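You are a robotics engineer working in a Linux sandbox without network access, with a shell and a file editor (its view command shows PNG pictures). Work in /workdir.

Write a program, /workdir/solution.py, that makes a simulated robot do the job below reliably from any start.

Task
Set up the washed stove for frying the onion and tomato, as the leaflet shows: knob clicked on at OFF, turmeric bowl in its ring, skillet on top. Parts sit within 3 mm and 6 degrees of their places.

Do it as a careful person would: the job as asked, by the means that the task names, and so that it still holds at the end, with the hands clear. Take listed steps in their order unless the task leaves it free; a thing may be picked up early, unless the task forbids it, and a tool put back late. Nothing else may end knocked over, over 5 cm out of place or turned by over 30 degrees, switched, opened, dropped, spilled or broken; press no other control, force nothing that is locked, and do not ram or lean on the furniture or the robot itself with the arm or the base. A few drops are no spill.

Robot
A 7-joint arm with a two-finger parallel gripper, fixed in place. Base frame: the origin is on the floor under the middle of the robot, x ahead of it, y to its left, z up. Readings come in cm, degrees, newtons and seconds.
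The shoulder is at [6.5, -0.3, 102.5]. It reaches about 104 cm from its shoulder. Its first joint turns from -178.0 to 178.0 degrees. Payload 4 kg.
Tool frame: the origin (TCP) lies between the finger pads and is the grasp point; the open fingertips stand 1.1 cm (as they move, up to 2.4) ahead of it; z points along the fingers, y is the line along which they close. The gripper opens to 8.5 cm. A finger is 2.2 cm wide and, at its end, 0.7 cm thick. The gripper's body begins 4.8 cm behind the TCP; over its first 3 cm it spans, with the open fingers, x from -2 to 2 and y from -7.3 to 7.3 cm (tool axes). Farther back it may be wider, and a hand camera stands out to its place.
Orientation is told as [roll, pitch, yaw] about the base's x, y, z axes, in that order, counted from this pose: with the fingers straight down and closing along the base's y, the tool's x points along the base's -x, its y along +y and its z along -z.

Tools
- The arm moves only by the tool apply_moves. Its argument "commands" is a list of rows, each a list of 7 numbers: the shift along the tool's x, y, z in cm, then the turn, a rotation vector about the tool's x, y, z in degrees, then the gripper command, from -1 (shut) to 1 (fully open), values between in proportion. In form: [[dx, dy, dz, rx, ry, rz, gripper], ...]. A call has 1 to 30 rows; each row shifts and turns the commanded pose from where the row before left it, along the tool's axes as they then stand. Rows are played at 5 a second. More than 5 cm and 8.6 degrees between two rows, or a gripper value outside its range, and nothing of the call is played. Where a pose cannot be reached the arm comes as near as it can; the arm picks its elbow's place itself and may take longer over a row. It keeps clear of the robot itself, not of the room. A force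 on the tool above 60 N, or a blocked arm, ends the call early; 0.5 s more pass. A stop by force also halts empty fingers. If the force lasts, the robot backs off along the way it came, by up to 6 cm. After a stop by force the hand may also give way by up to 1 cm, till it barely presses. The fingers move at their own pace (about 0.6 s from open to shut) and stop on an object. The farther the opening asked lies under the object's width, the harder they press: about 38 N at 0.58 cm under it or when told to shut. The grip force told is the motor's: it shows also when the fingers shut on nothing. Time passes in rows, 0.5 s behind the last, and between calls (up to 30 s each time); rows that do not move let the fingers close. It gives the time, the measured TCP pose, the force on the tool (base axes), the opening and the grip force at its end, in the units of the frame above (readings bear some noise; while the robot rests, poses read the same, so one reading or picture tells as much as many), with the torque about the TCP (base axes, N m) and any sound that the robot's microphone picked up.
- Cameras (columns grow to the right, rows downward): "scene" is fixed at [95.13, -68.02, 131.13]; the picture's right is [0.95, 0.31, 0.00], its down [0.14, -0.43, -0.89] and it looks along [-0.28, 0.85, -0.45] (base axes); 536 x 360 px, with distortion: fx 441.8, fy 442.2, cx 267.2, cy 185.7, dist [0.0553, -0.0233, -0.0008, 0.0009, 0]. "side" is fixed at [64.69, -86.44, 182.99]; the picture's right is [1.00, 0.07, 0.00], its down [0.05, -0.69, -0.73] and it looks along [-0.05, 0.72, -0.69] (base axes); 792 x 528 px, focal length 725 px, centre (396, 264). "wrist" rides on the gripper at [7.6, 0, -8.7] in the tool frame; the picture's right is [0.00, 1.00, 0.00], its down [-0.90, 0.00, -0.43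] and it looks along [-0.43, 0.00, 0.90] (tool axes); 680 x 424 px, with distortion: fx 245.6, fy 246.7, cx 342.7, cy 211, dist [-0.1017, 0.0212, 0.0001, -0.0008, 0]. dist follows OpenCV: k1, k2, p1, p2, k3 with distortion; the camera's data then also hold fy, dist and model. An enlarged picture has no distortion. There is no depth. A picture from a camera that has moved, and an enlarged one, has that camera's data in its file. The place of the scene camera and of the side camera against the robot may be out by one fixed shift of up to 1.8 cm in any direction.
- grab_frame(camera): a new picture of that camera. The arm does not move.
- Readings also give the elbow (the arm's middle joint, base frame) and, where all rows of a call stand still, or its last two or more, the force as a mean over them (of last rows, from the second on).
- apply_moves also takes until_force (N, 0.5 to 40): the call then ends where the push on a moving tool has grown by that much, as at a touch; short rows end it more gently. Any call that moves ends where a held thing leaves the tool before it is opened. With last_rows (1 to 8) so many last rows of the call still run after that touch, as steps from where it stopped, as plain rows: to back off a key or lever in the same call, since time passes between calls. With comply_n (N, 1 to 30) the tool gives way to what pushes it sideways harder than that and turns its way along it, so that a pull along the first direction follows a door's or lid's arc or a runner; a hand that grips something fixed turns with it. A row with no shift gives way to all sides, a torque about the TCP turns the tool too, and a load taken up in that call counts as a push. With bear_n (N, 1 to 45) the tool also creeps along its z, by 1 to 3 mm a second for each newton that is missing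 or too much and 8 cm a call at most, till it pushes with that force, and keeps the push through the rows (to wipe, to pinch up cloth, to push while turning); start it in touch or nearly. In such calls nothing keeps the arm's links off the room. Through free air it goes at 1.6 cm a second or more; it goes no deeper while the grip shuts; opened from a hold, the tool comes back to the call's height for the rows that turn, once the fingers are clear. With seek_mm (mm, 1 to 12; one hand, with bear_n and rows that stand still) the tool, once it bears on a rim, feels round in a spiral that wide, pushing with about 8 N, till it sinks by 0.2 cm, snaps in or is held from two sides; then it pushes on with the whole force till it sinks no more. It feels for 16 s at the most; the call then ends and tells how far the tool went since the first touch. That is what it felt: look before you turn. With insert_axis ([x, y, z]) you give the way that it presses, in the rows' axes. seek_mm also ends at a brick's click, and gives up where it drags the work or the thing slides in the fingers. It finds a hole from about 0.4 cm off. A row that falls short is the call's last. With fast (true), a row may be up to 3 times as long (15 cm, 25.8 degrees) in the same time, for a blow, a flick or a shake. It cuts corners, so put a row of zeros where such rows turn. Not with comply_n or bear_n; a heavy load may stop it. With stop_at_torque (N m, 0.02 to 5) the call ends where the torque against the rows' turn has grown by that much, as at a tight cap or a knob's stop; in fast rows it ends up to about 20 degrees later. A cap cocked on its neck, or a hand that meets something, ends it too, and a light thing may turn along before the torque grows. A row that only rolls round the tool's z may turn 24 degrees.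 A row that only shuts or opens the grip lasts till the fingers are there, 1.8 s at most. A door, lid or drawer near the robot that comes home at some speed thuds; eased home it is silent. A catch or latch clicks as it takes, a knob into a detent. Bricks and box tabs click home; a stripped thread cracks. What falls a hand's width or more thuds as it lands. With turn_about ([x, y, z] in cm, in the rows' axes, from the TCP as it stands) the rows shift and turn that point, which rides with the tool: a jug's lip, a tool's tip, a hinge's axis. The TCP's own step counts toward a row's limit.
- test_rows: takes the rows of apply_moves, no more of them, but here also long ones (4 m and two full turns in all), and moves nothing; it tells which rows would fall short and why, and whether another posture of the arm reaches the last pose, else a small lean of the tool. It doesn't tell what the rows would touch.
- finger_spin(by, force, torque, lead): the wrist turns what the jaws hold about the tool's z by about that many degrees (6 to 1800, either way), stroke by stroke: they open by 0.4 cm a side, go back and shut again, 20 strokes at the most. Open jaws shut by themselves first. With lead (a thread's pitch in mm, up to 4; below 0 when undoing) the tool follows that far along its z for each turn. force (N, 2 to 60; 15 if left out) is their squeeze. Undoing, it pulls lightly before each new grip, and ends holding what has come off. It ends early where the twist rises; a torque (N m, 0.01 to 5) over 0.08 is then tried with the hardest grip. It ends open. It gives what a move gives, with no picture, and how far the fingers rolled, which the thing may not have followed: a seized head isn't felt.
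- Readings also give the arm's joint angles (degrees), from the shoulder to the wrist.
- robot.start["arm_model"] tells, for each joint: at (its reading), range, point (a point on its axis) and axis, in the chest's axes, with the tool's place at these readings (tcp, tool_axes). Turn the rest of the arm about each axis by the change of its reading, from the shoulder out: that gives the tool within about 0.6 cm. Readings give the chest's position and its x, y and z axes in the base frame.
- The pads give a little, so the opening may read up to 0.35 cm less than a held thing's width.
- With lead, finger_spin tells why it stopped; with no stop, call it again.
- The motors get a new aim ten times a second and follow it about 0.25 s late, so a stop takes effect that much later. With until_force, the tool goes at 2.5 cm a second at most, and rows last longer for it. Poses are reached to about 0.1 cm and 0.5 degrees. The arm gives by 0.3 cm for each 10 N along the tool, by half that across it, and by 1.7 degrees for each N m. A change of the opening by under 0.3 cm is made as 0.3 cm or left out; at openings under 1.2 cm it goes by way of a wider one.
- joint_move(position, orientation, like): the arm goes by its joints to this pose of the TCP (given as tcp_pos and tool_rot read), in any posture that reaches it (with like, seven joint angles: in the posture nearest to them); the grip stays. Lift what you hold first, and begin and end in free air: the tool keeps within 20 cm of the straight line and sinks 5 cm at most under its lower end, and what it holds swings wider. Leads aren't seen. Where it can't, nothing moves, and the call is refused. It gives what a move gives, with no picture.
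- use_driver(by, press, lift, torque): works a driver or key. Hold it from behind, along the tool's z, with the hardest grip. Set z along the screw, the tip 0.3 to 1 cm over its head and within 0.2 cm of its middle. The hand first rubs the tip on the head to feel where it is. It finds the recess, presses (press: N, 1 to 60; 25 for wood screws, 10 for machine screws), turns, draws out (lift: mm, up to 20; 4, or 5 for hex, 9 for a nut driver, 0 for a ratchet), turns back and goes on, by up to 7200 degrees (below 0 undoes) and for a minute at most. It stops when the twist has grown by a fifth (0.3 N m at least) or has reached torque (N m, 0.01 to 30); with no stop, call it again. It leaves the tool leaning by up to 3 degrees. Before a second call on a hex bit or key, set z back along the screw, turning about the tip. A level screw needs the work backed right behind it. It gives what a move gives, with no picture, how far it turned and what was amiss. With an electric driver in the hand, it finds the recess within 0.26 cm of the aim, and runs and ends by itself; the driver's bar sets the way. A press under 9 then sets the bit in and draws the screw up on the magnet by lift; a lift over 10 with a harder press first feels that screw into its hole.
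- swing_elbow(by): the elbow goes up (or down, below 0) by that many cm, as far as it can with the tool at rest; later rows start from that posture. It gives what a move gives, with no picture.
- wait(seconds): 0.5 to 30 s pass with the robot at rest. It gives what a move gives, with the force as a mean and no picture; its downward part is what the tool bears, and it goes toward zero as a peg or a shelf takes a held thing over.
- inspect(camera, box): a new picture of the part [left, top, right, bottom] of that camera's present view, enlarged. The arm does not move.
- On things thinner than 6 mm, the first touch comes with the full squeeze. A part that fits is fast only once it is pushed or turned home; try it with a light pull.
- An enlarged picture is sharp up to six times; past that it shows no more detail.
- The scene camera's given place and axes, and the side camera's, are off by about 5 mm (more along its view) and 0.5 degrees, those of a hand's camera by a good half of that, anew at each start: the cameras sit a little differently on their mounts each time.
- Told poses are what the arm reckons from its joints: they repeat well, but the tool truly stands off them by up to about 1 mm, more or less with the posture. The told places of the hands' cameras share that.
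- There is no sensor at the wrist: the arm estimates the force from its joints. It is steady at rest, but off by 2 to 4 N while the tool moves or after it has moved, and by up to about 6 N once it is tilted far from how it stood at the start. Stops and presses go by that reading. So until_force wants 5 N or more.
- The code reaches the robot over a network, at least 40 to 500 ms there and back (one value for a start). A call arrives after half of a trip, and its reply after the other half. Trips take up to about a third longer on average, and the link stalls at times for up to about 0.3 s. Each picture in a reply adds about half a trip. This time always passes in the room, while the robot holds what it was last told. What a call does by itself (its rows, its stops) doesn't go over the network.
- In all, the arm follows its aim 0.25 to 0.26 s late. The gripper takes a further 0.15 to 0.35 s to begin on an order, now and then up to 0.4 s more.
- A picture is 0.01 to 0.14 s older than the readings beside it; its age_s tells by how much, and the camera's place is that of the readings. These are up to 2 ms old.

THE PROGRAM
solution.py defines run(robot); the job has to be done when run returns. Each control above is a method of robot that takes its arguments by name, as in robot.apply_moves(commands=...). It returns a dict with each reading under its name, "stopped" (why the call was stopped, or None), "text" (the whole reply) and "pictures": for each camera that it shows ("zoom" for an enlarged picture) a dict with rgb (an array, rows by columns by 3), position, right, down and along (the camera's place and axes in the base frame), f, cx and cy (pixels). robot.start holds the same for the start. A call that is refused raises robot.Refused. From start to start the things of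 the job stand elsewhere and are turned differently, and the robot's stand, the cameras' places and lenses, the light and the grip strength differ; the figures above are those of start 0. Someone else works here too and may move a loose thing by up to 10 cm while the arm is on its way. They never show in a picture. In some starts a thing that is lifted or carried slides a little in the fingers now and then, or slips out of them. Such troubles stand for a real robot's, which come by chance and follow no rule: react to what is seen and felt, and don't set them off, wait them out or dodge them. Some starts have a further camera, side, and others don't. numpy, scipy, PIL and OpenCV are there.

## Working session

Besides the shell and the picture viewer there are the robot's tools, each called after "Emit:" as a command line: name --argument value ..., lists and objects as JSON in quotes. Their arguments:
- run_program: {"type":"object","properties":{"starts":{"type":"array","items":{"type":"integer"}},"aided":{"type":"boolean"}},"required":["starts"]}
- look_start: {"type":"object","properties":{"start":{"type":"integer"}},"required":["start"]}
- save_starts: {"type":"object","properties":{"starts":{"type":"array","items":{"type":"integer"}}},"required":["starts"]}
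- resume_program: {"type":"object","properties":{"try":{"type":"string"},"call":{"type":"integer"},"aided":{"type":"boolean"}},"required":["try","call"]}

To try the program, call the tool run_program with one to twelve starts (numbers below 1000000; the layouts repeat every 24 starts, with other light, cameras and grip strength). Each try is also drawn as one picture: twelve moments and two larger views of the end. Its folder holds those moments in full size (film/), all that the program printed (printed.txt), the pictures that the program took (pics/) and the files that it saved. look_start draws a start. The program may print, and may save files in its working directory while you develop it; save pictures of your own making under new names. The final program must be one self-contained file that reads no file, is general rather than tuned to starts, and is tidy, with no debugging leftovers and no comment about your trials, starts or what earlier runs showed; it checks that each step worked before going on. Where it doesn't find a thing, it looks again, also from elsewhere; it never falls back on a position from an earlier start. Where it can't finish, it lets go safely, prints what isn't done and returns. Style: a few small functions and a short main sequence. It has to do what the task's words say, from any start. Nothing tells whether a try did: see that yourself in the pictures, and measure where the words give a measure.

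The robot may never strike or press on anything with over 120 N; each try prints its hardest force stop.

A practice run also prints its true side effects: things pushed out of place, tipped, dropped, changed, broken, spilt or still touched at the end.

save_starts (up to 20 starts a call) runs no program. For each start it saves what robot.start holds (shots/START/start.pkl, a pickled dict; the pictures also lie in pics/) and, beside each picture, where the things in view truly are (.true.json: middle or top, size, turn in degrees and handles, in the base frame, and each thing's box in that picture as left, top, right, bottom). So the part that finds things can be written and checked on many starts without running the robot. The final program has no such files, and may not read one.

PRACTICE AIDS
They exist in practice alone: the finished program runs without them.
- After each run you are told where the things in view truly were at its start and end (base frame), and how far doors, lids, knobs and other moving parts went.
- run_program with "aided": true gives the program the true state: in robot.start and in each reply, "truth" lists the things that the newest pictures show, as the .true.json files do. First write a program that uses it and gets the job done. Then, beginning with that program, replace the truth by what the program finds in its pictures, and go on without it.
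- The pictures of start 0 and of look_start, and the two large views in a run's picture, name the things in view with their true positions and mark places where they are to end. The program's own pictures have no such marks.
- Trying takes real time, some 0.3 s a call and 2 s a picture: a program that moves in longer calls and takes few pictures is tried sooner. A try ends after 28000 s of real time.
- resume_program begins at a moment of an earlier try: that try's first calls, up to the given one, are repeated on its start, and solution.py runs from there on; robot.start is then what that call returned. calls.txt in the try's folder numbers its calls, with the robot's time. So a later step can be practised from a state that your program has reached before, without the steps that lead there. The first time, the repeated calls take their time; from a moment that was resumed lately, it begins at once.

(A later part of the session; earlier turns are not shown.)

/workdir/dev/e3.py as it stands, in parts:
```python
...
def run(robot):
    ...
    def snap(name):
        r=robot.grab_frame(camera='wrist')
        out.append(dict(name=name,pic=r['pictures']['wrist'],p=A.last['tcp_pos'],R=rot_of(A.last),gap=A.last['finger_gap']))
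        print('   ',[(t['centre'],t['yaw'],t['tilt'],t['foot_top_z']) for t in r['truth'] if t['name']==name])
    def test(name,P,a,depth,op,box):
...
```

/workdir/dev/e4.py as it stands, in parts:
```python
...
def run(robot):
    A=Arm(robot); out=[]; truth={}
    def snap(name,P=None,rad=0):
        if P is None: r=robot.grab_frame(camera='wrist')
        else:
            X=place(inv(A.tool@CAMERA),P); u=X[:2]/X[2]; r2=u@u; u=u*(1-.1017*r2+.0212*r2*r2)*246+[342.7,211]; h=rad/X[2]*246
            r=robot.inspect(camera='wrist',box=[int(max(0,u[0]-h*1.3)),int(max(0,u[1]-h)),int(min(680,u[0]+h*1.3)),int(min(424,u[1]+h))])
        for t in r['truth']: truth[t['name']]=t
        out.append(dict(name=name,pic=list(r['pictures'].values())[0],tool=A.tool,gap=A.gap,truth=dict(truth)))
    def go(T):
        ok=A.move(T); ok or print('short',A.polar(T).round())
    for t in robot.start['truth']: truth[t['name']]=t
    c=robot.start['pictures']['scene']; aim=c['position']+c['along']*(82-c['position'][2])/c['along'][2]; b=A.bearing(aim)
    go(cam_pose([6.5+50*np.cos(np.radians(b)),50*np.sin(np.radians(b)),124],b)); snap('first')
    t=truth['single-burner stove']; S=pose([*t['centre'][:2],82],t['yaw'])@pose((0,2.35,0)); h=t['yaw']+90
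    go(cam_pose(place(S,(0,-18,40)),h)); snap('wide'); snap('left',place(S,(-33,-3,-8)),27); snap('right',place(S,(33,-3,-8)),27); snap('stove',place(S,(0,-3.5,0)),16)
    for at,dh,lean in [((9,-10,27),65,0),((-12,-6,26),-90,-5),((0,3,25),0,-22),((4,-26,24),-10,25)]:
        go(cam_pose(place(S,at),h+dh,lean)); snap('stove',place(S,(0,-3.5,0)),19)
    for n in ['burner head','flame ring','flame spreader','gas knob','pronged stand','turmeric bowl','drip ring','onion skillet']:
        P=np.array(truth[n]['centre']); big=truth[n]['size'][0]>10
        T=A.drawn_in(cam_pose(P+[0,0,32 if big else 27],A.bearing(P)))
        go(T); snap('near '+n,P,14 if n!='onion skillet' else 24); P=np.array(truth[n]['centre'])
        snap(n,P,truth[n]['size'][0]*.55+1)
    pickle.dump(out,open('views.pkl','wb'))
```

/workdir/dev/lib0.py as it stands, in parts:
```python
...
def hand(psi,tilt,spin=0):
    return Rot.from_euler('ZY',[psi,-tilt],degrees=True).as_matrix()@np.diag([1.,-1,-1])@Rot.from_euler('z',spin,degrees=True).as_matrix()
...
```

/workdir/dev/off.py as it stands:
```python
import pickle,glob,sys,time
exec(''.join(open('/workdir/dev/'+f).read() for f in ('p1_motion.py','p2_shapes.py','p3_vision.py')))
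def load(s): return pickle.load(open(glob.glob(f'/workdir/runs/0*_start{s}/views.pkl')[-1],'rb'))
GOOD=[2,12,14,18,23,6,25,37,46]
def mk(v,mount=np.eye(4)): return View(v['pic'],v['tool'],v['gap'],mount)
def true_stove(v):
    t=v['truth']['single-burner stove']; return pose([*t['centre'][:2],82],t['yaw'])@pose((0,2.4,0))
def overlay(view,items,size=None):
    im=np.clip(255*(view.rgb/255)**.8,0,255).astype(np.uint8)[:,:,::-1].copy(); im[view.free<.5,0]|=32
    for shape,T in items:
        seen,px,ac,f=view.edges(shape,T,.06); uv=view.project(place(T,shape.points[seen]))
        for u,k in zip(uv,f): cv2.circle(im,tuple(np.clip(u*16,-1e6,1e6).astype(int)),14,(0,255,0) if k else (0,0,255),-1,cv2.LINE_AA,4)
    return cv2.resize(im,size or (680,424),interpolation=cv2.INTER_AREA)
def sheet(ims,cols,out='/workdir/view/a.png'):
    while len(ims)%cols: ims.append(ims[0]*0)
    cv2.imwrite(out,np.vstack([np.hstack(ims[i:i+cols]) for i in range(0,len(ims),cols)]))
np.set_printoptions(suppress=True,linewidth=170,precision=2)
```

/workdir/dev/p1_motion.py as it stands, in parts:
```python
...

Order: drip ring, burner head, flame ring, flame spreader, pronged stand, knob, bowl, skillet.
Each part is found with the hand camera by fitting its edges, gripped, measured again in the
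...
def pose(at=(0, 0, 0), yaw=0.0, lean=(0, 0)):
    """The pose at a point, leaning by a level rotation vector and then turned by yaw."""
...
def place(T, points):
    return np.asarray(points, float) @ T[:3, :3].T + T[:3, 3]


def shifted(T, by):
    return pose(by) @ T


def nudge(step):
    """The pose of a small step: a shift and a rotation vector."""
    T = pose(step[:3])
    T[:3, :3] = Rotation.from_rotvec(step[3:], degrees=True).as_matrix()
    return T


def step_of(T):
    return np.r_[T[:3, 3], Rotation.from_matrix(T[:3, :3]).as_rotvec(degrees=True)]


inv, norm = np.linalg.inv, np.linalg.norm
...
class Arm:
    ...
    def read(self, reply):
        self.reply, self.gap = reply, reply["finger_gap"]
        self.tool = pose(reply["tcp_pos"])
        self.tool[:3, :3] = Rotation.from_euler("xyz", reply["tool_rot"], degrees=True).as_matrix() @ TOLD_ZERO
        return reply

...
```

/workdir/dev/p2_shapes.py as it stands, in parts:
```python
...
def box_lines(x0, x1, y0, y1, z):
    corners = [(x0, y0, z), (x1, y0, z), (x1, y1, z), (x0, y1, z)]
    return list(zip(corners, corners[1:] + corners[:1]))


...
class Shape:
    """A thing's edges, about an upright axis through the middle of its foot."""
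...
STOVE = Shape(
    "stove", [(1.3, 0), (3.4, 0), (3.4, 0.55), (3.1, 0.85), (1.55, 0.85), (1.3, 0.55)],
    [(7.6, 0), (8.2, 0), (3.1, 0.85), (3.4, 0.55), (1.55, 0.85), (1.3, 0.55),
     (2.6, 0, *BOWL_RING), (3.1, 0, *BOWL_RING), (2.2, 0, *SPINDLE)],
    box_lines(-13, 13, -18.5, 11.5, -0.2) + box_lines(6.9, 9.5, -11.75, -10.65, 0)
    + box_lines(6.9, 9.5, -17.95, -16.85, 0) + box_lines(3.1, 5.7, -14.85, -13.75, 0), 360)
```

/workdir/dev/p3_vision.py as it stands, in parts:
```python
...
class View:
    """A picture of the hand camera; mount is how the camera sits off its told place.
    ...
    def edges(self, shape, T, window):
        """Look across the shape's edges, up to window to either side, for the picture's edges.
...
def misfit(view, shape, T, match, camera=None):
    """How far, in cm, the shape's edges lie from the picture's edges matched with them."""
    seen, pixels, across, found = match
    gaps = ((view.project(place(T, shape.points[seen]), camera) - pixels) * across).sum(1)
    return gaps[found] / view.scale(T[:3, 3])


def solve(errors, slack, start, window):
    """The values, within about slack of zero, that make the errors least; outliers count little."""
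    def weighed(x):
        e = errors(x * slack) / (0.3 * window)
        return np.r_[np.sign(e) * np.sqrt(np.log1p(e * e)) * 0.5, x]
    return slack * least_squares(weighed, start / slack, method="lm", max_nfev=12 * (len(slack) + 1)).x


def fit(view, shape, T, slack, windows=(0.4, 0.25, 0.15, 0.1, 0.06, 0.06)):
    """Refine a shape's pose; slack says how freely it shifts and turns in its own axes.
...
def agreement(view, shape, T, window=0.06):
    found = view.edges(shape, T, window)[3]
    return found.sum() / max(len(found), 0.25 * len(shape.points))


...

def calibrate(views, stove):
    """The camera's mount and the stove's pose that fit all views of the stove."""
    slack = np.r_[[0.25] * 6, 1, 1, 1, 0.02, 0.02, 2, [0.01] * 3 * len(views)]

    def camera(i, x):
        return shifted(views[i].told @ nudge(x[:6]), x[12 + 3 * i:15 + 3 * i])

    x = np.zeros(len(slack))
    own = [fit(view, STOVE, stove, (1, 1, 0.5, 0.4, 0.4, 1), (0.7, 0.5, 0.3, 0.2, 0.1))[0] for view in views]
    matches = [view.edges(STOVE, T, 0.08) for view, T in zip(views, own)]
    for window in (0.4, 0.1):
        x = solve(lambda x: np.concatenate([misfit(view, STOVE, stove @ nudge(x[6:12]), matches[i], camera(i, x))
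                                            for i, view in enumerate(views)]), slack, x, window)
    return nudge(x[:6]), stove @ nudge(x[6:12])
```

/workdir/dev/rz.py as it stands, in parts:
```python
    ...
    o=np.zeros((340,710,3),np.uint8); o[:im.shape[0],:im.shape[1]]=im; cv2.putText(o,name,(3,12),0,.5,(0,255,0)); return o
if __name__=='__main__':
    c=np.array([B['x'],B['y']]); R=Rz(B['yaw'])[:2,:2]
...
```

View /workdir/view/a.png

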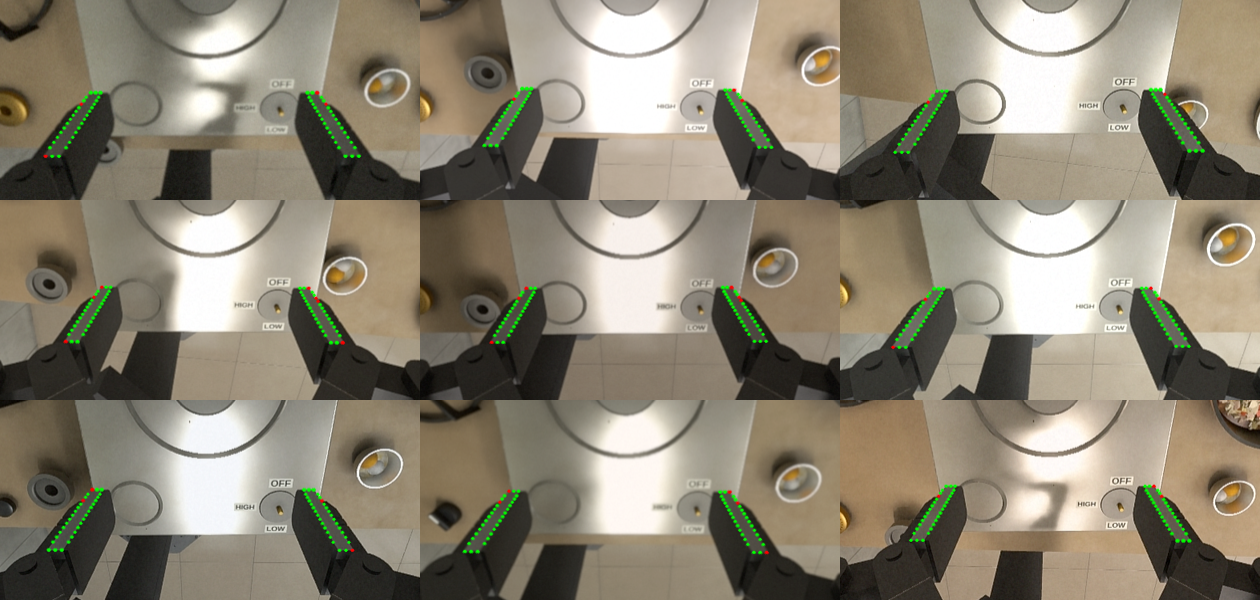

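```bash
cd /workdir/dev; python3 - <<'E'
s=open('p2_shapes.py').read()
s+='''FINGERS = Shape(        # the grey strips on the open fingers, in the tool frame
    "fingers", [(0, 0)], [],
    [((1.1, side * a[0], a[1]), (1.1, side * b[0], b[1])) for side in (1, -1)
     for a, b in box_lines(4.44, 4.97, -2.71, 0.7, 0)] * 4, 360)
'''
open('p2_shapes.py','w').write(s)
s=open('p3_vision.py').read()
i=s.index('def calibrate')
s=s[:i]+'''def calibrate(views, hand, stove):
    """The camera's mount and the stove's pose that fit all views of the stove and one of the fingers."""
    slack = np.r_[[0.25] * 6, 1, 1, 1, 0.02, 0.02, 2, [0.01] * 3 * len(views)]
    own = [fit(view, STOVE, stove, (1, 1, 0.5, 0.4, 0.4, 1), (0.7, 0.5, 0.3, 0.2, 0.1))[0] for view in views]
    matches = [view.edges(STOVE, T, 0.08) for view, T in zip(views, own)]

    def stove_errors(x):
        cameras = [shifted(view.told @ nudge(x[:6]), by) for view, by in zip(views, x[12:].reshape(-1, 3))]
        return np.concatenate([misfit(view, STOVE, stove @ nudge(x[6:12]), match, camera)
                               for view, match, camera in zip(views, matches, cameras)])

    x = solve(stove_errors, slack, np.zeros(len(slack)), 0.4)
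    hand.camera = hand.told @ nudge(x[:6])
    near = [hand.tool @ pose(np.subtract(cell, (3, 2, 1)) / 9) for cell in np.ndindex(7, 5, 3)]
    fingers = max(near, key=lambda T: agreement(hand, FINGERS, T, 0.08))
    match = hand.edges(FINGERS, fit(hand, FINGERS, fingers, (0.5, 0.5, 0.5, 0, 0, 0), (0.1, 0.06))[0], 0.06)
    for window in (0.4, 0.1):
        x = solve(lambda x: np.r_[stove_errors(x), misfit(hand, FINGERS, hand.tool, match, hand.told @ nudge(x[:6]))],
                  slack, x, window)
    return nudge(x[:6]), stove @ nudge(x[6:12])
'''
open('p3_vision.py','w').write(s)
E
cat > t5.py <<'E'
from off import *
C={}
for s in GOOD:
    V=load(s); t=time.time(); h=View(V[7]['pic'],V[7]['tool'],None,np.eye(4))
    C[s]=calibrate([mk(v) for v in V if v['name']=='stove'],h,true_stove(V[1]))
    h.camera=h.told@C[s][0]; T,q=fit(h,FINGERS,h.tool,(.5,.5,.5,0,0,0),(.1,.06))
    print(s,round(time.time()-t,1),step_of(inv(h.tool)@T)[:3],round(q,2),step_of(inv(true_stove(V[1]))@C[s][1]),step_of(C[s][0]))
    for v in V:
        if v['name']=='stove':
            w=mk(v,C[s][0]); T,q=fit(w,STOVE,C[s][1],(1,1,.001,0,0,0),(.2,.1,.06)); print('     ',step_of(inv(C[s][1])@T)[:2],end='')
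    print()
pickle.dump(C,open('cal.pkl','wb'))
E
python3 t5.py
```

```text
2 1.1 [-0.01  0.   -0.06] 0.94 [ 0.09 -0.07  0.06 -0.    0.01 -0.47] [ 0.17 -0.12  0.11 -0.11  0.12 -0.04]
      [ 0.01 -0.04]      [-0.03  0.02]      [ 0.05 -0.01]      [-0.01  0.02]      [-0.02  0.01]
12 1.4 [ 0.01  0.   -0.03] 0.94 [ 0.08  0.06  0.    0.01 -0.   -0.33] [-0.1   0.09 -0.48  0.14  0.15 -0.34]
      [ 0.   -0.02]      [-0.01  0.01]      [ 0.02 -0.01]      [-0.03 -0.03]      [0.02 0.03]
14 1.6 [0.02 0.01 0.04] 0.95 [ 0.14  0.22 -0.09  0.05 -0.02 -0.63] [ 0.05  0.24  0.15  0.2  -0.3   0.5 ]
      [0.   0.05]      [ 0.03 -0.  ]      [-0.05  0.03]      [-0.05 -0.06]      [ 0.05 -0.05]
18 1.1 [ 0.   -0.01 -0.01] 0.94 [-0.25  0.05 -0.    0.01  0.01  0.04] [ 0.21  0.04 -0.8  -0.1   0.03 -0.61]
      [-0.04  0.01]      [-0.01  0.03]      [-0.01 -0.01]      [ 0.07 -0.02]      [ 0.   -0.02]
23 1.2 [-0.   -0.    0.03] 0.92 [-0.01  0.01 -0.04 -0.01 -0.01 -0.03] [ 0.17  0.06 -1.19  0.23 -0.17  0.13]
      [-0.    0.02]      [-0.01  0.02]      [0.01 0.01]      [ 0.02 -0.02]      [-0.01 -0.06]
6 1.2 [-0.02 -0.   -0.09] 0.94 [-0.01 -0.1   0.03 -0.02  0.   -0.15] [ 0.22 -0.02 -0.36  0.09  0.01  0.06]
      [ 0.   -0.05]      [-0.05  0.03]      [ 0.07 -0.01]      [-0.01  0.04]      [-0.   -0.04]
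25 1.1 [ 0.01 -0.    0.05] 0.92 [-0.14  0.1   0.01  0.03  0.01  0.4 ] [ 0.36  0.21  0.02  0.28 -0.09 -0.22]
      [-0.02  0.02]      [0.01 0.02]      [-0.03  0.01]      [ 0.01 -0.03]      [ 0.03 -0.03]
37 1.3 [-0.02 -0.01 -0.04] 0.91 [-0.12 -0.04 -0.01 -0.    0.   -0.1 ] [ 0.54 -0.1  -0.17 -0.31 -0.05 -0.5 ]
      [-0.03 -0.02]      [-0.03  0.04]      [ 0.07 -0.05]      [0.05 0.01]      [-0.03 -0.01]
46 1.5 [0.02 0.   0.04] 0.94 [-0.    0.17  0.02  0.03  0.01 -0.07] [-0.02  0.26 -0.77  0.13  0.01  0.09]
      [-0.01  0.02]      [0.03 0.02]      [-0.01  0.02]      [-0.01 -0.05]      [-0.01 -0.03]
```

```bash
cd /workdir/dev; cat > s2.py <<'E'
from off import *
V=pickle.load(open('views3.pkl','rb'))
ims=[cv2.resize(np.clip(255*(V[i]['pic']['rgb'][:,:,::-1]/255.)**.7,0,255).astype(np.uint8),(453,282),interpolation=cv2.INTER_AREA) for i in (30,31,33,34,36,37,39,40,41,42,43,44,45,46,48,49,51,52,53,50)]
sheet(ims,4)
E
python3 s2.py
```

```text
(no output)
```

View /workdir/view/a.png

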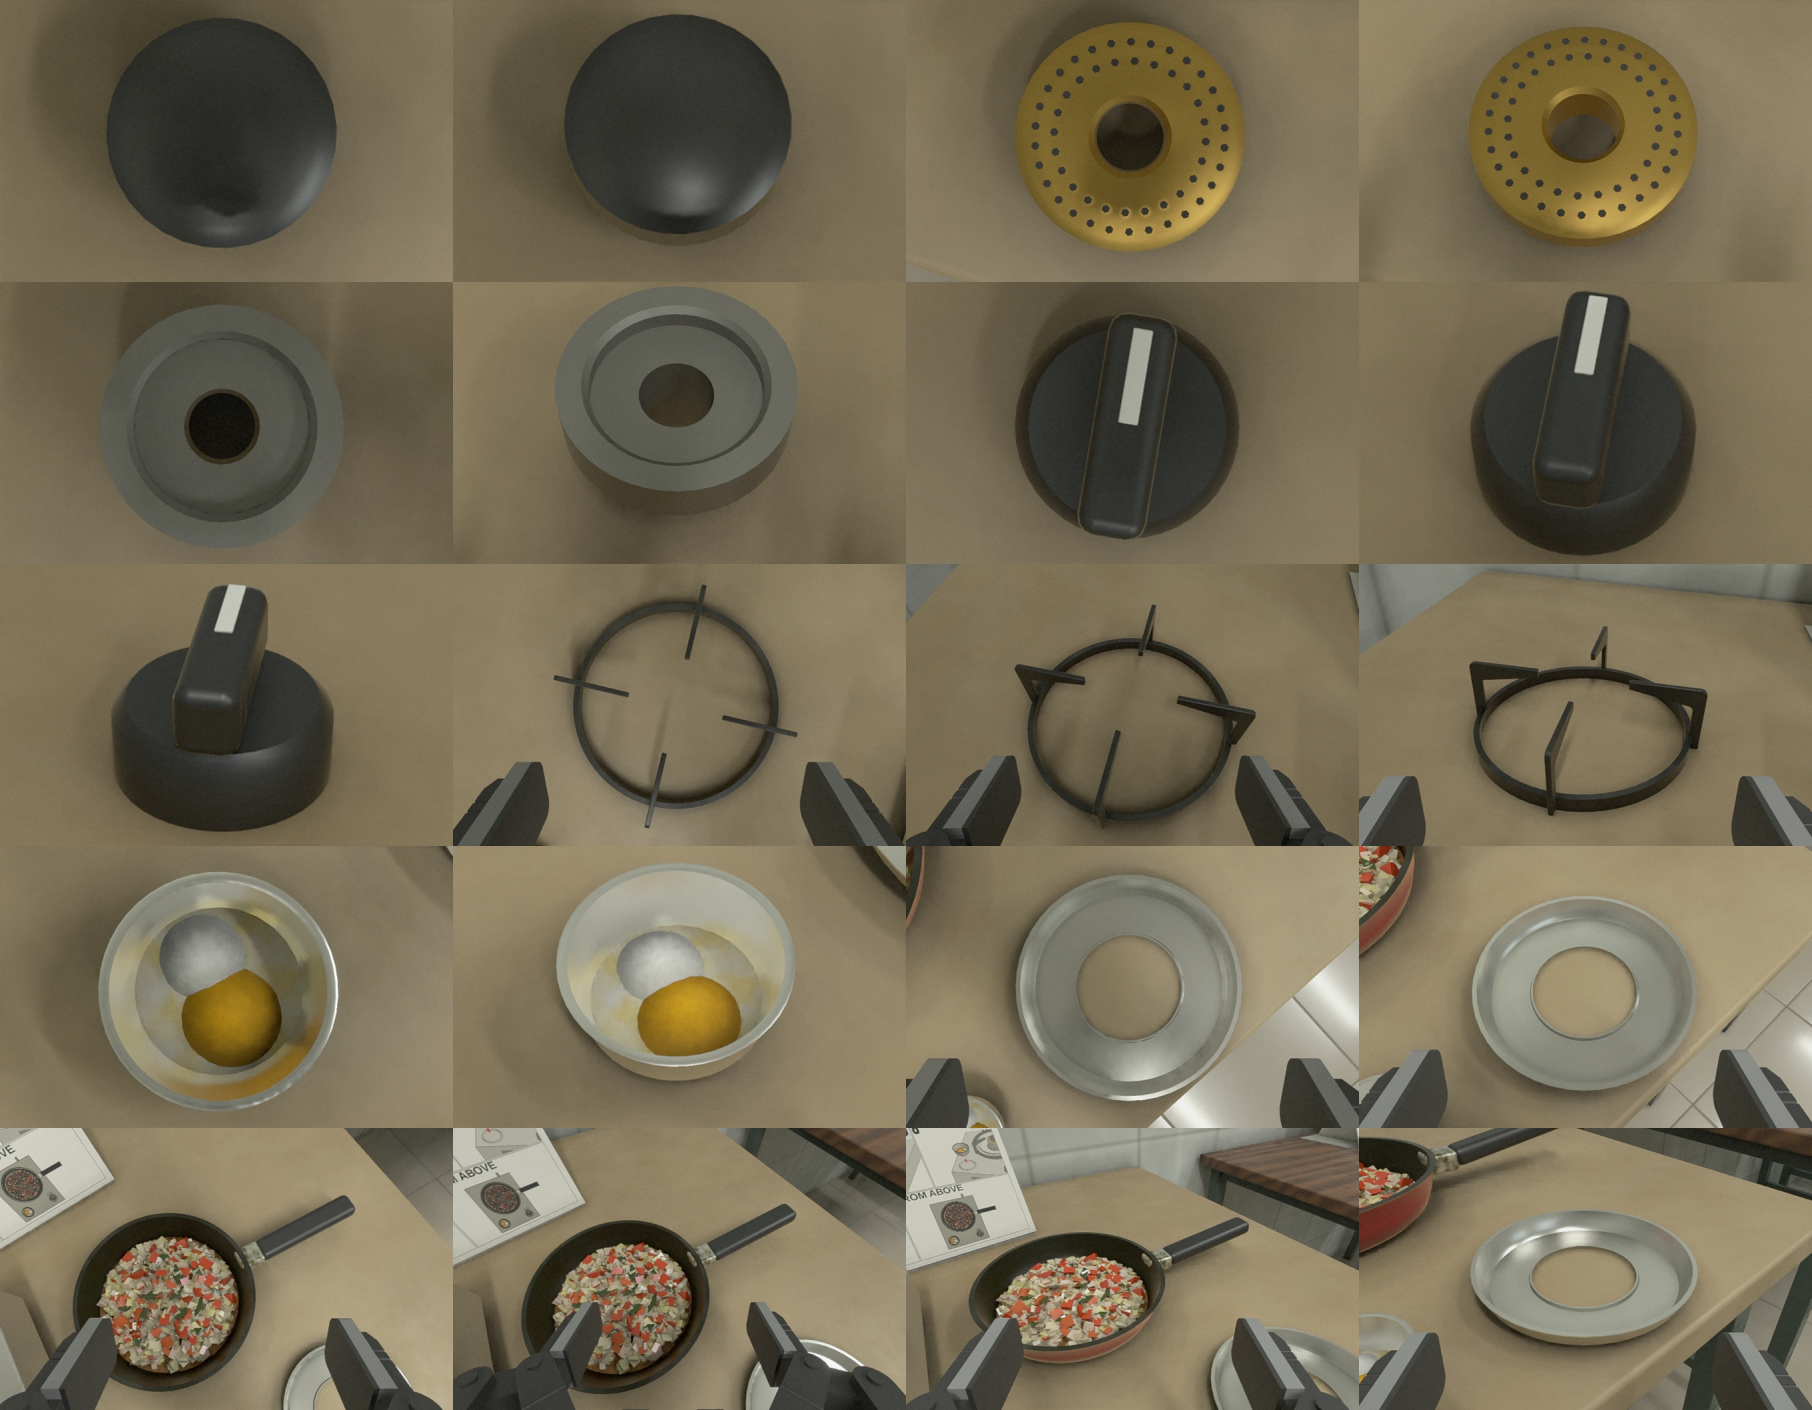

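```bash
cd /workdir/dev; cat > ba2.py <<'E'
from off import *
import copy
def turned(lines,n):
    return [tuple(map(tuple,place(pose(yaw=a),l))) for a in np.arange(n)*360/n for l in lines]
def spreader(r=1.5,z1=1.42,z0=.55): return Shape('flame spreader',[(0,0),(.8,0),(.8,z0),(r,z0),(r,z1),(0,1.6)],[(r,z1),(r,z0)])
def fring(r=2.9,z1=1.25,z0=.5,a=1.04,za=1.5,b=.88,zb=1.33): return Shape('flame ring',[(b,0),(1.95,0),(1.95,z0),(r,z0),(r,z1),(2.4,1.48),(a,za),(b,zb)],[(r,z1),(r,z0),(a,za),(b,zb)])
def head(r=2.8,z0=1.5,a=2.2,b=2.04,zb=3.42,zf=3.05,h=.88): return Shape('burner head',[(h,0),(1.25,0),(1.25,z0),(r,z0),(r,3.6),(a,3.6),(b,zb),(b,zf),(h,zf)],[(r,3.6),(r,z0),(a,3.6),(b,zb),(b,zf),(h,zf)])
def knob(r=1.9,z1=1.1,a=1.65,za=1.45,w=.15,y0=.1,y1=1.6,bw=.55): return Shape('gas knob',[(0,0),(r,0),(r,z1),(a,za),(0,za)],[(r,0),(r,z1)],box_lines(-w,w,y0,y1,2.6)*3,360)
def bowl(r=2.9,a=2.67,b=2.15,zb=.25): return Shape('turmeric bowl',[(0,0),(2.3,0),(r,2.6),(a,2.6),(b,zb),(0,zb)],[(r,2.6),(a,2.6)])
def drip(r=7.2,a=6.9,b=6.26,zb=.2,h=3.55,zh=.3): return Shape('drip ring',[(h,0),(6.4,0),(r,1.5),(a,1.5),(b,zb),(h,zh)],[(r,1.5),(a,1.5),(b,zb),(h,zh)])
def stand(a=7.7,r=8.2,z0=.5,z1=1.3,w=.175,i=3.7,o=8.8):
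    L=[((i,s*w,5.5),(o,s*w,5.5)) for s in(1,-1)]+[((i,-w,5.5),(i,w,5.5)),((o,-w,5.5),(o,w,5.5))]
    return Shape('pronged stand',[(a,z0),(r,z0),(r,z1),(a,z1)],[(a,z1),(r,z1),(a,z0),(r,z0)],turned(L,4),90)
def skillet(r=9.9,a=9.5,z=4.05,w=1.2,x0=13,x1=24,z0=4.2,z1=5.3): return Shape('onion skillet',[(0,0),(8.1,0),(r,z),(a,z),(7.9,1.5),(0,1.5)],[(r,z),(a,z)],[((x0,s*w,z0),(x1,s*w,z1)) for s in(1,-1)]*2,360)
def rebuild(f,p,counts):
    S=f(*p); P=[];T=[]; k=iter(counts)
    for r,z in S.rings:
        a=np.linspace(0,2*np.pi,next(k),endpoint=False); P.append(np.c_[r*np.cos(a),r*np.sin(a),z+0*a]); T.append(np.c_[-np.sin(a),np.cos(a),0*a])
    for a,b in np.array(S.lines,float):
        n=next(k); P.append(a+(b-a)*np.linspace(.1,.9,n)[:,None]); T.append(np.tile((b-a)/norm(b-a),(n,1)))
    S.points=np.vstack(P); S.tangents=np.vstack(T); return S
def counts(S): return [int(np.clip(20*r,16,100)) for r,z in S.rings]+[int(np.clip(4*norm(b-a),3,30)) for a,b in np.array(S.lines,float)]
def true_pose(t):
    T=pose([*t['centre'][:2],t['foot_top_z'][0]],t['yaw'])
    if t['name']=='onion skillet': T=T@pose((-7.25,0,0))
    if t['name']=='pronged stand': T=T@pose(yaw=45)
    return T
def adjust(f,groups,show=None):
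    p=p0=np.array(f.__defaults__); c=counts(f(*p)); Ts=[T for _,T in groups]
    S=f(*p); Ts=[fit(g[0],S,T,(.5,.5,.05,0,0,3),(.25,.15,.1,.06))[0] for (g,_),T in zip(groups,Ts)]
    n=len(p); x=np.r_[p,np.zeros(4*len(groups))]
    def PT(x,i): d=x[n+4*i:n+4*i+4]; return Ts[i]@pose(d[:3],d[3])
    for w in(.14,.1,.06,.05):
        S=rebuild(f,x[:n],c); M=[[v.edges(S,PT(x,i),w) for v in g] for i,(g,_) in enumerate(groups)]
        def res(x):
            S=rebuild(f,x[:n],c)
            return np.concatenate([misfit(v,S,PT(x,i),m) for i,(g,_) in enumerate(groups) for v,m in zip(g,M[i])]+[(x[:n]-p0)*.05,x[n:]*np.tile([.01,.01,.5,.002],len(groups))])
        r=least_squares(res,x,loss='cauchy',f_scale=w/4,max_nfev=12); x=r.x
    S=f(*x[:n]); print(S.name,dict(zip(f.__code__.co_varnames,x[:n].round(2).tolist())),'res',np.median(abs(r.fun)).round(3),'agree',np.array([agreement(v,S,PT(x,i)) for i,(g,_) in enumerate(groups) for v in g]))
    return S,[PT(x,i) for i in range(len(groups))]
if __name__=='__main__':
    C=pickle.load(open('cal.pkl','rb')); V3=pickle.load(open('views3.pkl','rb'))
    import json
    tr={t['name']:t for t in (lambda j:j if isinstance(j,list) else j['things'])(json.load(open(glob.glob('/workdir/shots/3/pics/*side.true.json')[0])))}
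    for v in V3: T=pose(v['p']); T[:3,:3]=v['R']; v['tool']=T
    S3=true_stove({'truth':tr})
    m3,S3=calibrate([mk(v) for v in V3[0:30:3]],View(V3[43]['pic'],V3[43]['tool'],None,np.eye(4)),S3); print(step_of(m3))
    pickle.dump((m3,S3),open('cal3.pkl','wb'))
    D={s:load(s) for s in GOOD}; ims=[]
    for f,i3 in((spreader,30),(fring,33),(head,36),(knob,39),(stand,42),(bowl,45),(drip,48),(skillet,51)):
        name=f().name; groups=[([mk(v,m3) for v in V3[i3:i3+3]],true_pose(tr[name]))]
        for s in GOOD:
            v=[v for v in D[s] if v['name']==name][0]; groups.append(([mk(v,C[s][0])],true_pose(v['truth'][name])))
        S,Ts=adjust(f,groups)
        print('   err',np.array([step_of(inv(T0)@T)[5] for T,(g,T0) in zip(Ts,groups)]) if S.period else '',np.array([(T-T0)[:2,3] for T,(g,T0) in zip(Ts,groups)]).ravel())
        ims+=[overlay(v,[(S,Ts[0])],(453,282)) for v in groups[0][0]]+[overlay(groups[3][0][0],[(S,Ts[3])],(453,282))]
    sheet(ims[:16],4); sheet(ims[16:],4,'/workdir/view/b.png')
E
time python3 ba2.py
```

```text
[ 0.14  0.09 -0.07  0.1   0.13 -0.16]
flame spreader {'r': 1.5, 'z1': 1.44, 'z0': 0.64} res 0.002 agree [0.6  0.98 0.95 1.   1.   1.   1.   1.   1.   1.   1.   1.  ]
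   err  [ 0.17  0.19 -0.09 -0.1  -0.   -0.02  0.1  -0.03 -0.07  0.12 -0.02  0.05 -0.11 -0.1   0.02  0.04 -0.08 -0.01  0.04 -0.02]
flame ring {'r': 2.89, 'z1': 1.4, 'z0': 0.63, 'a': 1.04, 'za': 1.61, 'b': 0.85, 'zb': 1.56} res 0.003 agree [0.99 0.96 0.93 0.97 0.98 0.99 0.99 1.   0.98 1.   1.   0.98]
   err  [ 0.13  0.2  -0.04 -0.05  0.09 -0.07  0.02  0.07 -0.04  0.09 -0.02  0.02 -0.12 -0.09  0.04  0.06 -0.05  0.    0.06  0.03]
burner head {'r': 2.78, 'z0': 1.3, 'a': 2.18, 'b': 2.03, 'zb': 3.45, 'zf': 3.01, 'h': 0.89} res 0.004 agree [0.91 0.88 0.88 0.84 0.96 0.93 0.92 0.96 0.93 0.96 0.89 0.85]
   err  [ 0.07  0.07 -0.03 -0.03  0.02  0.02  0.1  -0.01 -0.1   0.04  0.04 -0.01 -0.08 -0.17  0.02  0.13 -0.09  0.    0.01  0.07]
gas knob {'r': 1.91, 'z1': 0.98, 'a': 1.65, 'za': 1.45, 'w': 0.16, 'y0': 0.05, 'y1': 1.57, 'bw': 0.55} res 0.003 agree [0.54 0.81 0.88 0.98 0.99 0.99 0.99 0.98 1.   1.   0.99 0.99]
   err [-0.11 -0.32  0.03 -0.69  0.46  0.26 -0.43  0.72  0.51  0.21] [ 0.1   0.08 -0.05 -0.03  0.14 -0.1   0.11  0.04 -0.1   0.06  0.07  0.05 -0.17 -0.06 -0.    0.12 -0.12  0.04  0.07  0.04]
pronged stand {'a': 7.73, 'r': 8.26, 'z0': 0.46, 'z1': 1.19, 'w': 0.18, 'i': 3.7, 'o': 8.95} res 0.017 agree [0.72 0.46 0.31 0.69 0.73 0.74 0.72 0.71 0.72 0.77 0.68 0.75]
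   err [ 0.55 -0.17 -0.3  -0.82  0.17  0.07  0.32 -0.36  0.39 -0.07] [-0.09  0.16 -0.04 -0.16  0.07 -0.07  0.08  0.07 -0.07  0.12  0.06  0.05 -0.12 -0.09  0.01  0.12 -0.03 -0.02  0.05  0.09]
turmeric bowl {'r': 2.93, 'a': 2.67, 'b': 2.15, 'zb': 0.25} res 0.004 agree [1.   0.47 0.78 0.97 1.   0.98 0.97 0.97 0.99 0.96 1.   0.97]
   err  [-0.06  0.13 -0.04 -0.09  0.02  0.05  0.01  0.18 -0.07  0.06 -0.01 -0.04 -0.08 -0.12 -0.    0.06 -0.07 -0.04 -0.05  0.06]
drip ring {'r': 7.2, 'a': 6.91, 'b': 6.25, 'zb': 0.09, 'h': 3.5, 'zh': 0.21} res 0.007 agree [0.92 0.59 0.74 0.89 0.93 0.95 0.91 0.95 0.91 0.93 0.91 0.96]
   err  [-0.05  0.15 -0.1  -0.18  0.05  0.08  0.04  0.2  -0.1   0.18 -0.06  0.04 -0.18 -0.06  0.03  0.17 -0.18  0.01 -0.02  0.1 ]
onion skillet {'r': 9.99, 'a': 9.5, 'z': 4.04, 'w': 1.28, 'x0': 13.02, 'x1': 23.98, 'z0': 3.67, 'z1': 5.51} res 0.011 agree [0.78 0.79 0.91 0.97 0.99 0.98 0.98 0.99 0.61 1.   1.   0.98]
   err [-0.48  0.21  0.62 -0.47  0.01 -0.57 -0.52 -0.5   0.08  0.09] [ 0.07  0.12 -0.07 -0.22  0.04 -0.08  0.08  0.22 -0.12  0.12 -0.01  0.07 -0.03  0.23 -0.01  0.14 -0.16 -0.05  0.07  0.12]
real	0m25.893s
user	0m44.280s
sys	0m0.252s
```

View /workdir/view/a.png

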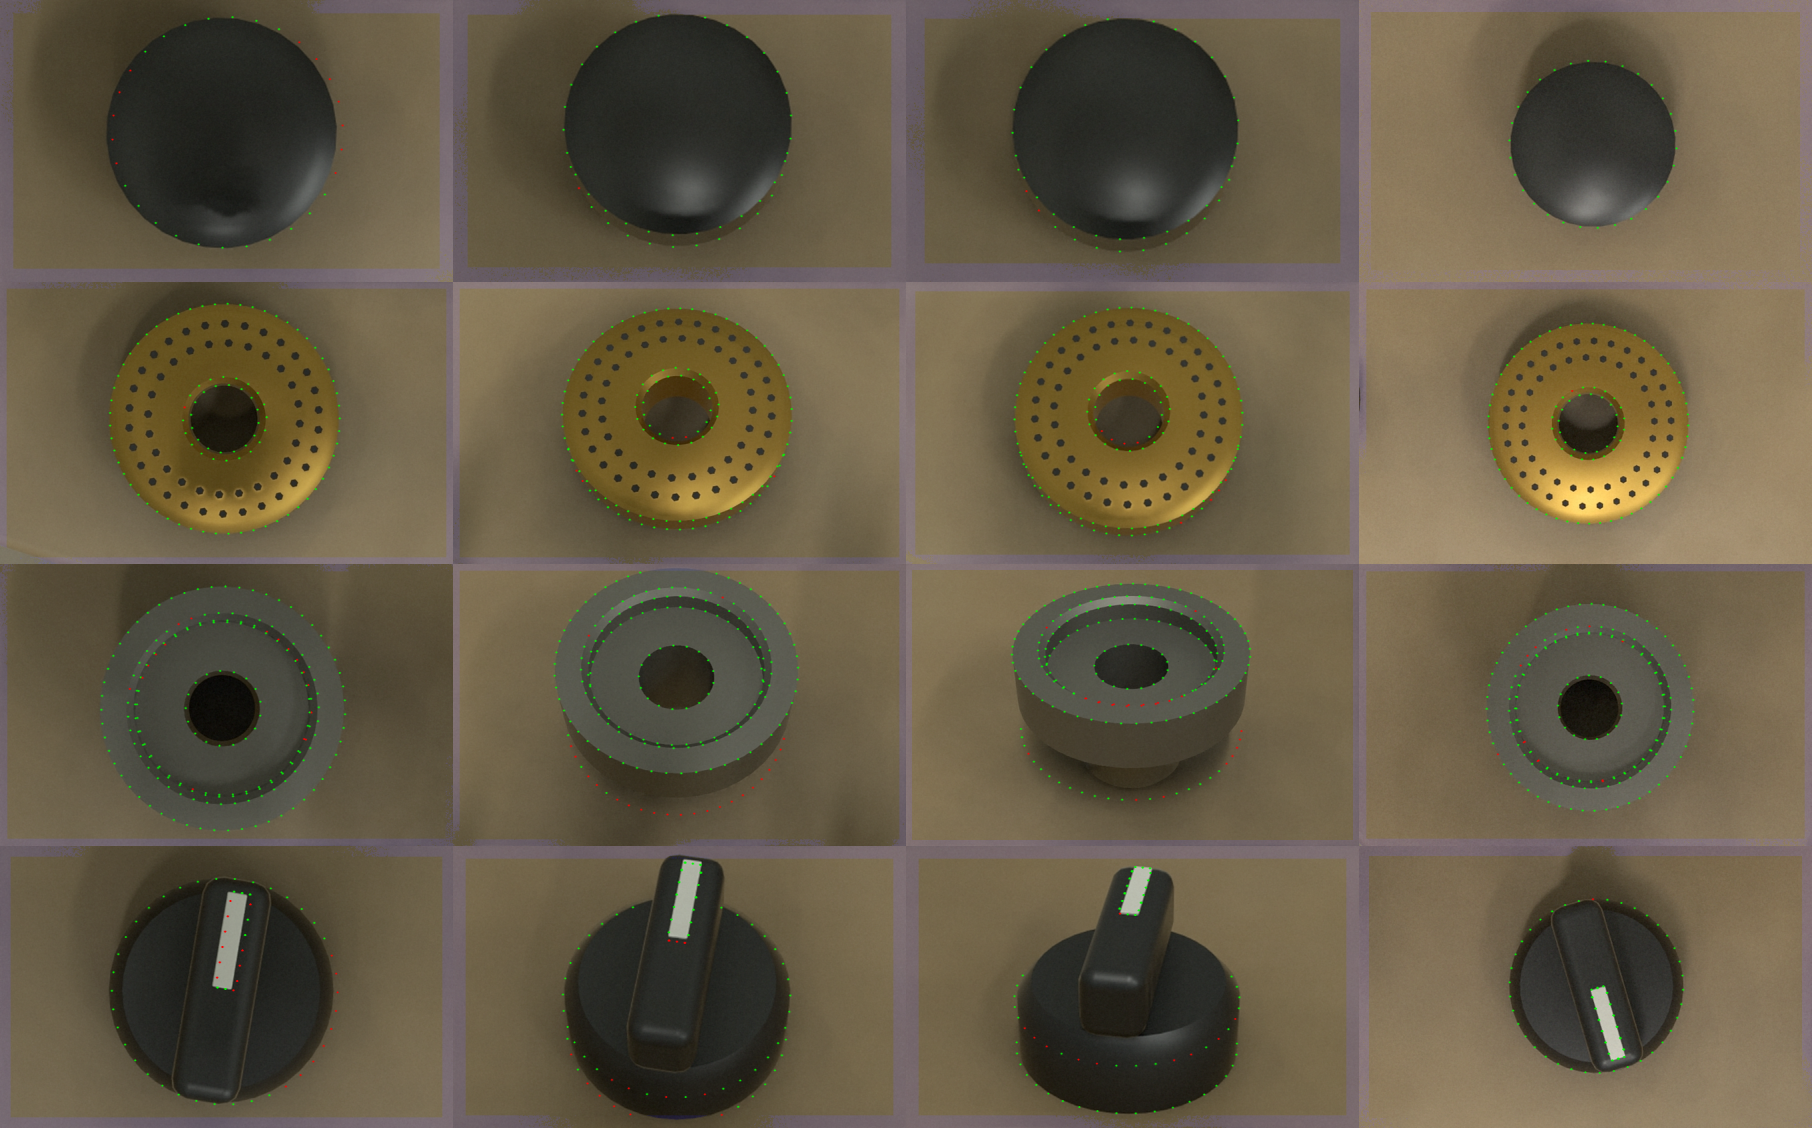

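View /workdir/view/b.png

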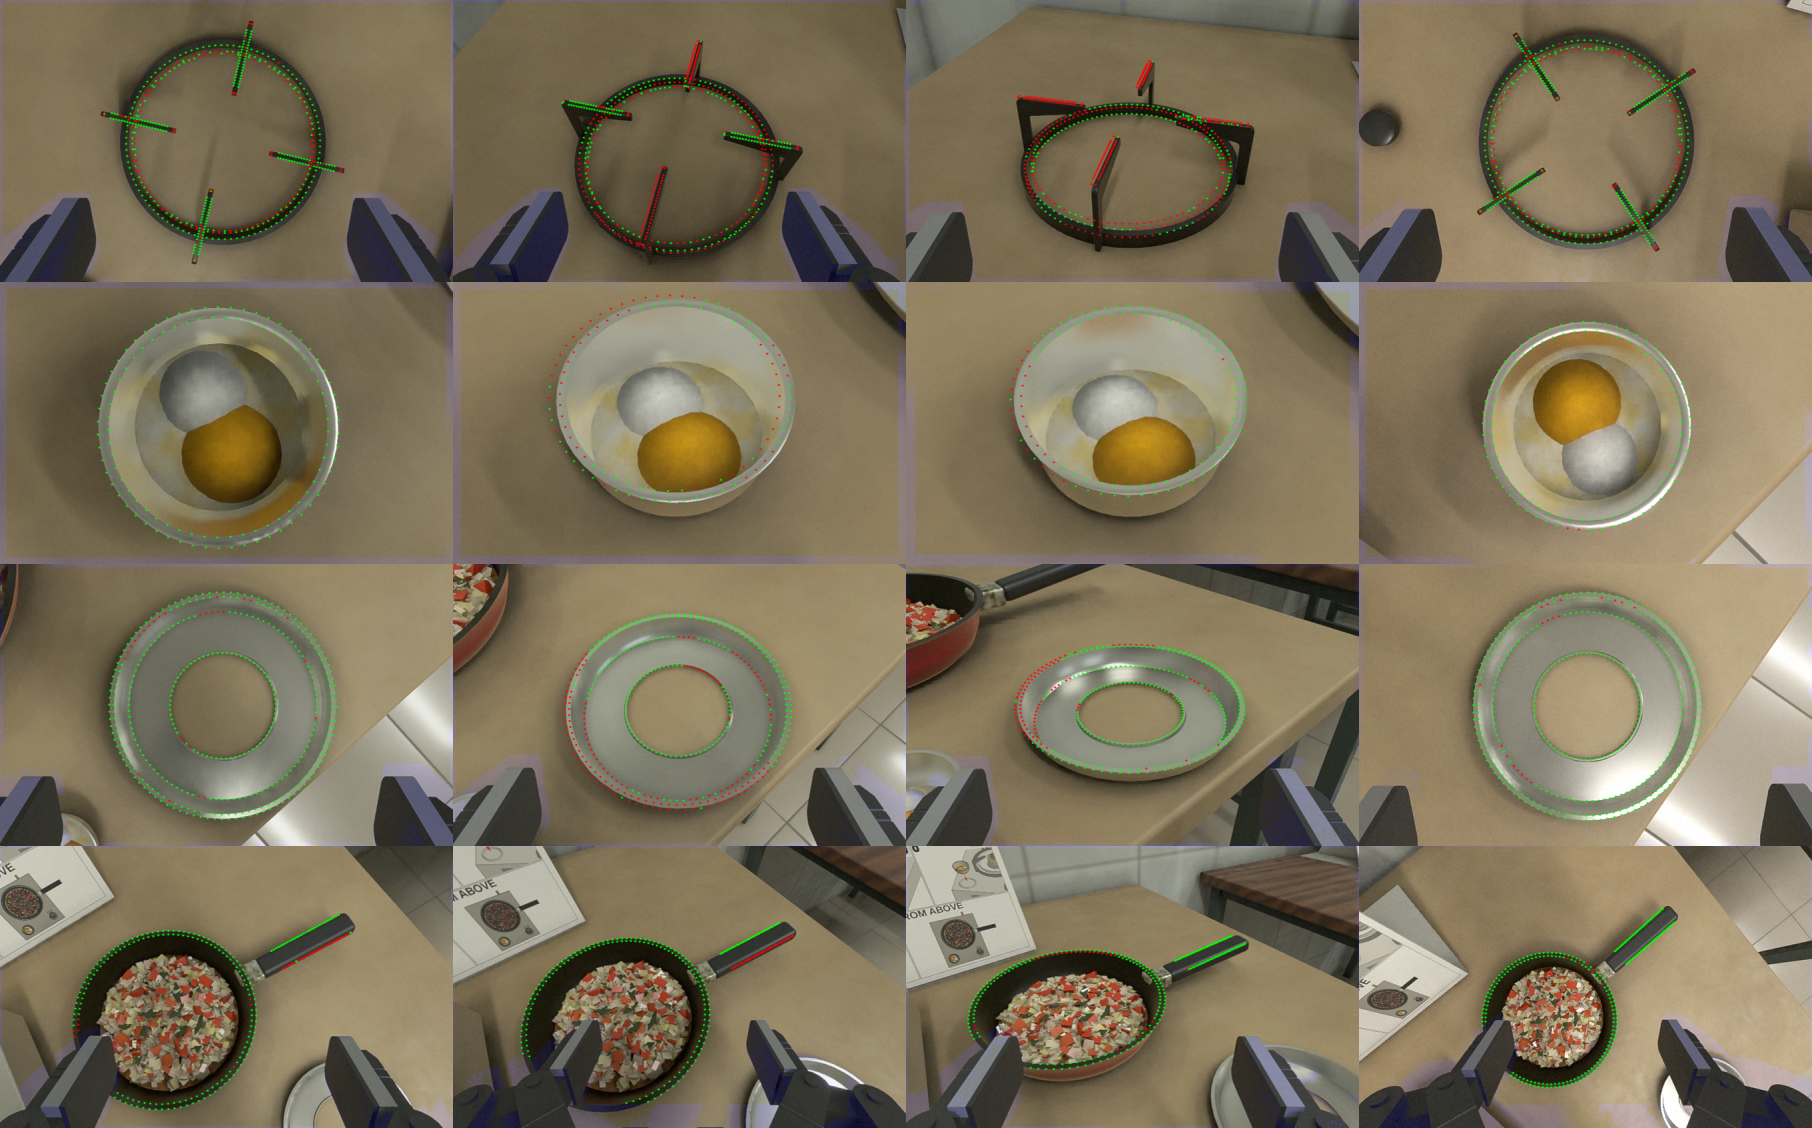

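```bash
cd /workdir/dev; cat > s3.py <<'E'
from ba2 import *
V3=pickle.load(open('views3.pkl','rb'))
g=lambda im: np.clip(255*(im[:,:,::-1]/255.)**.5,0,255).astype(np.uint8)
a=g(V3[42]['pic']['rgb']); b=g(V3[43]['pic']['rgb']); c=g(V3[44]['pic']['rgb'])
print(a.shape)
R=lambda im,x,y:cv2.resize(im[y:y+150,x:x+225],(900,600),interpolation=cv2.INTER_CUBIC)
sheet([R(a,330,170),R(b,380,160),R(c,340,150),R(c,160,230)],2)
E
python3 s3.py
```

```text
(423, 680, 3)
```

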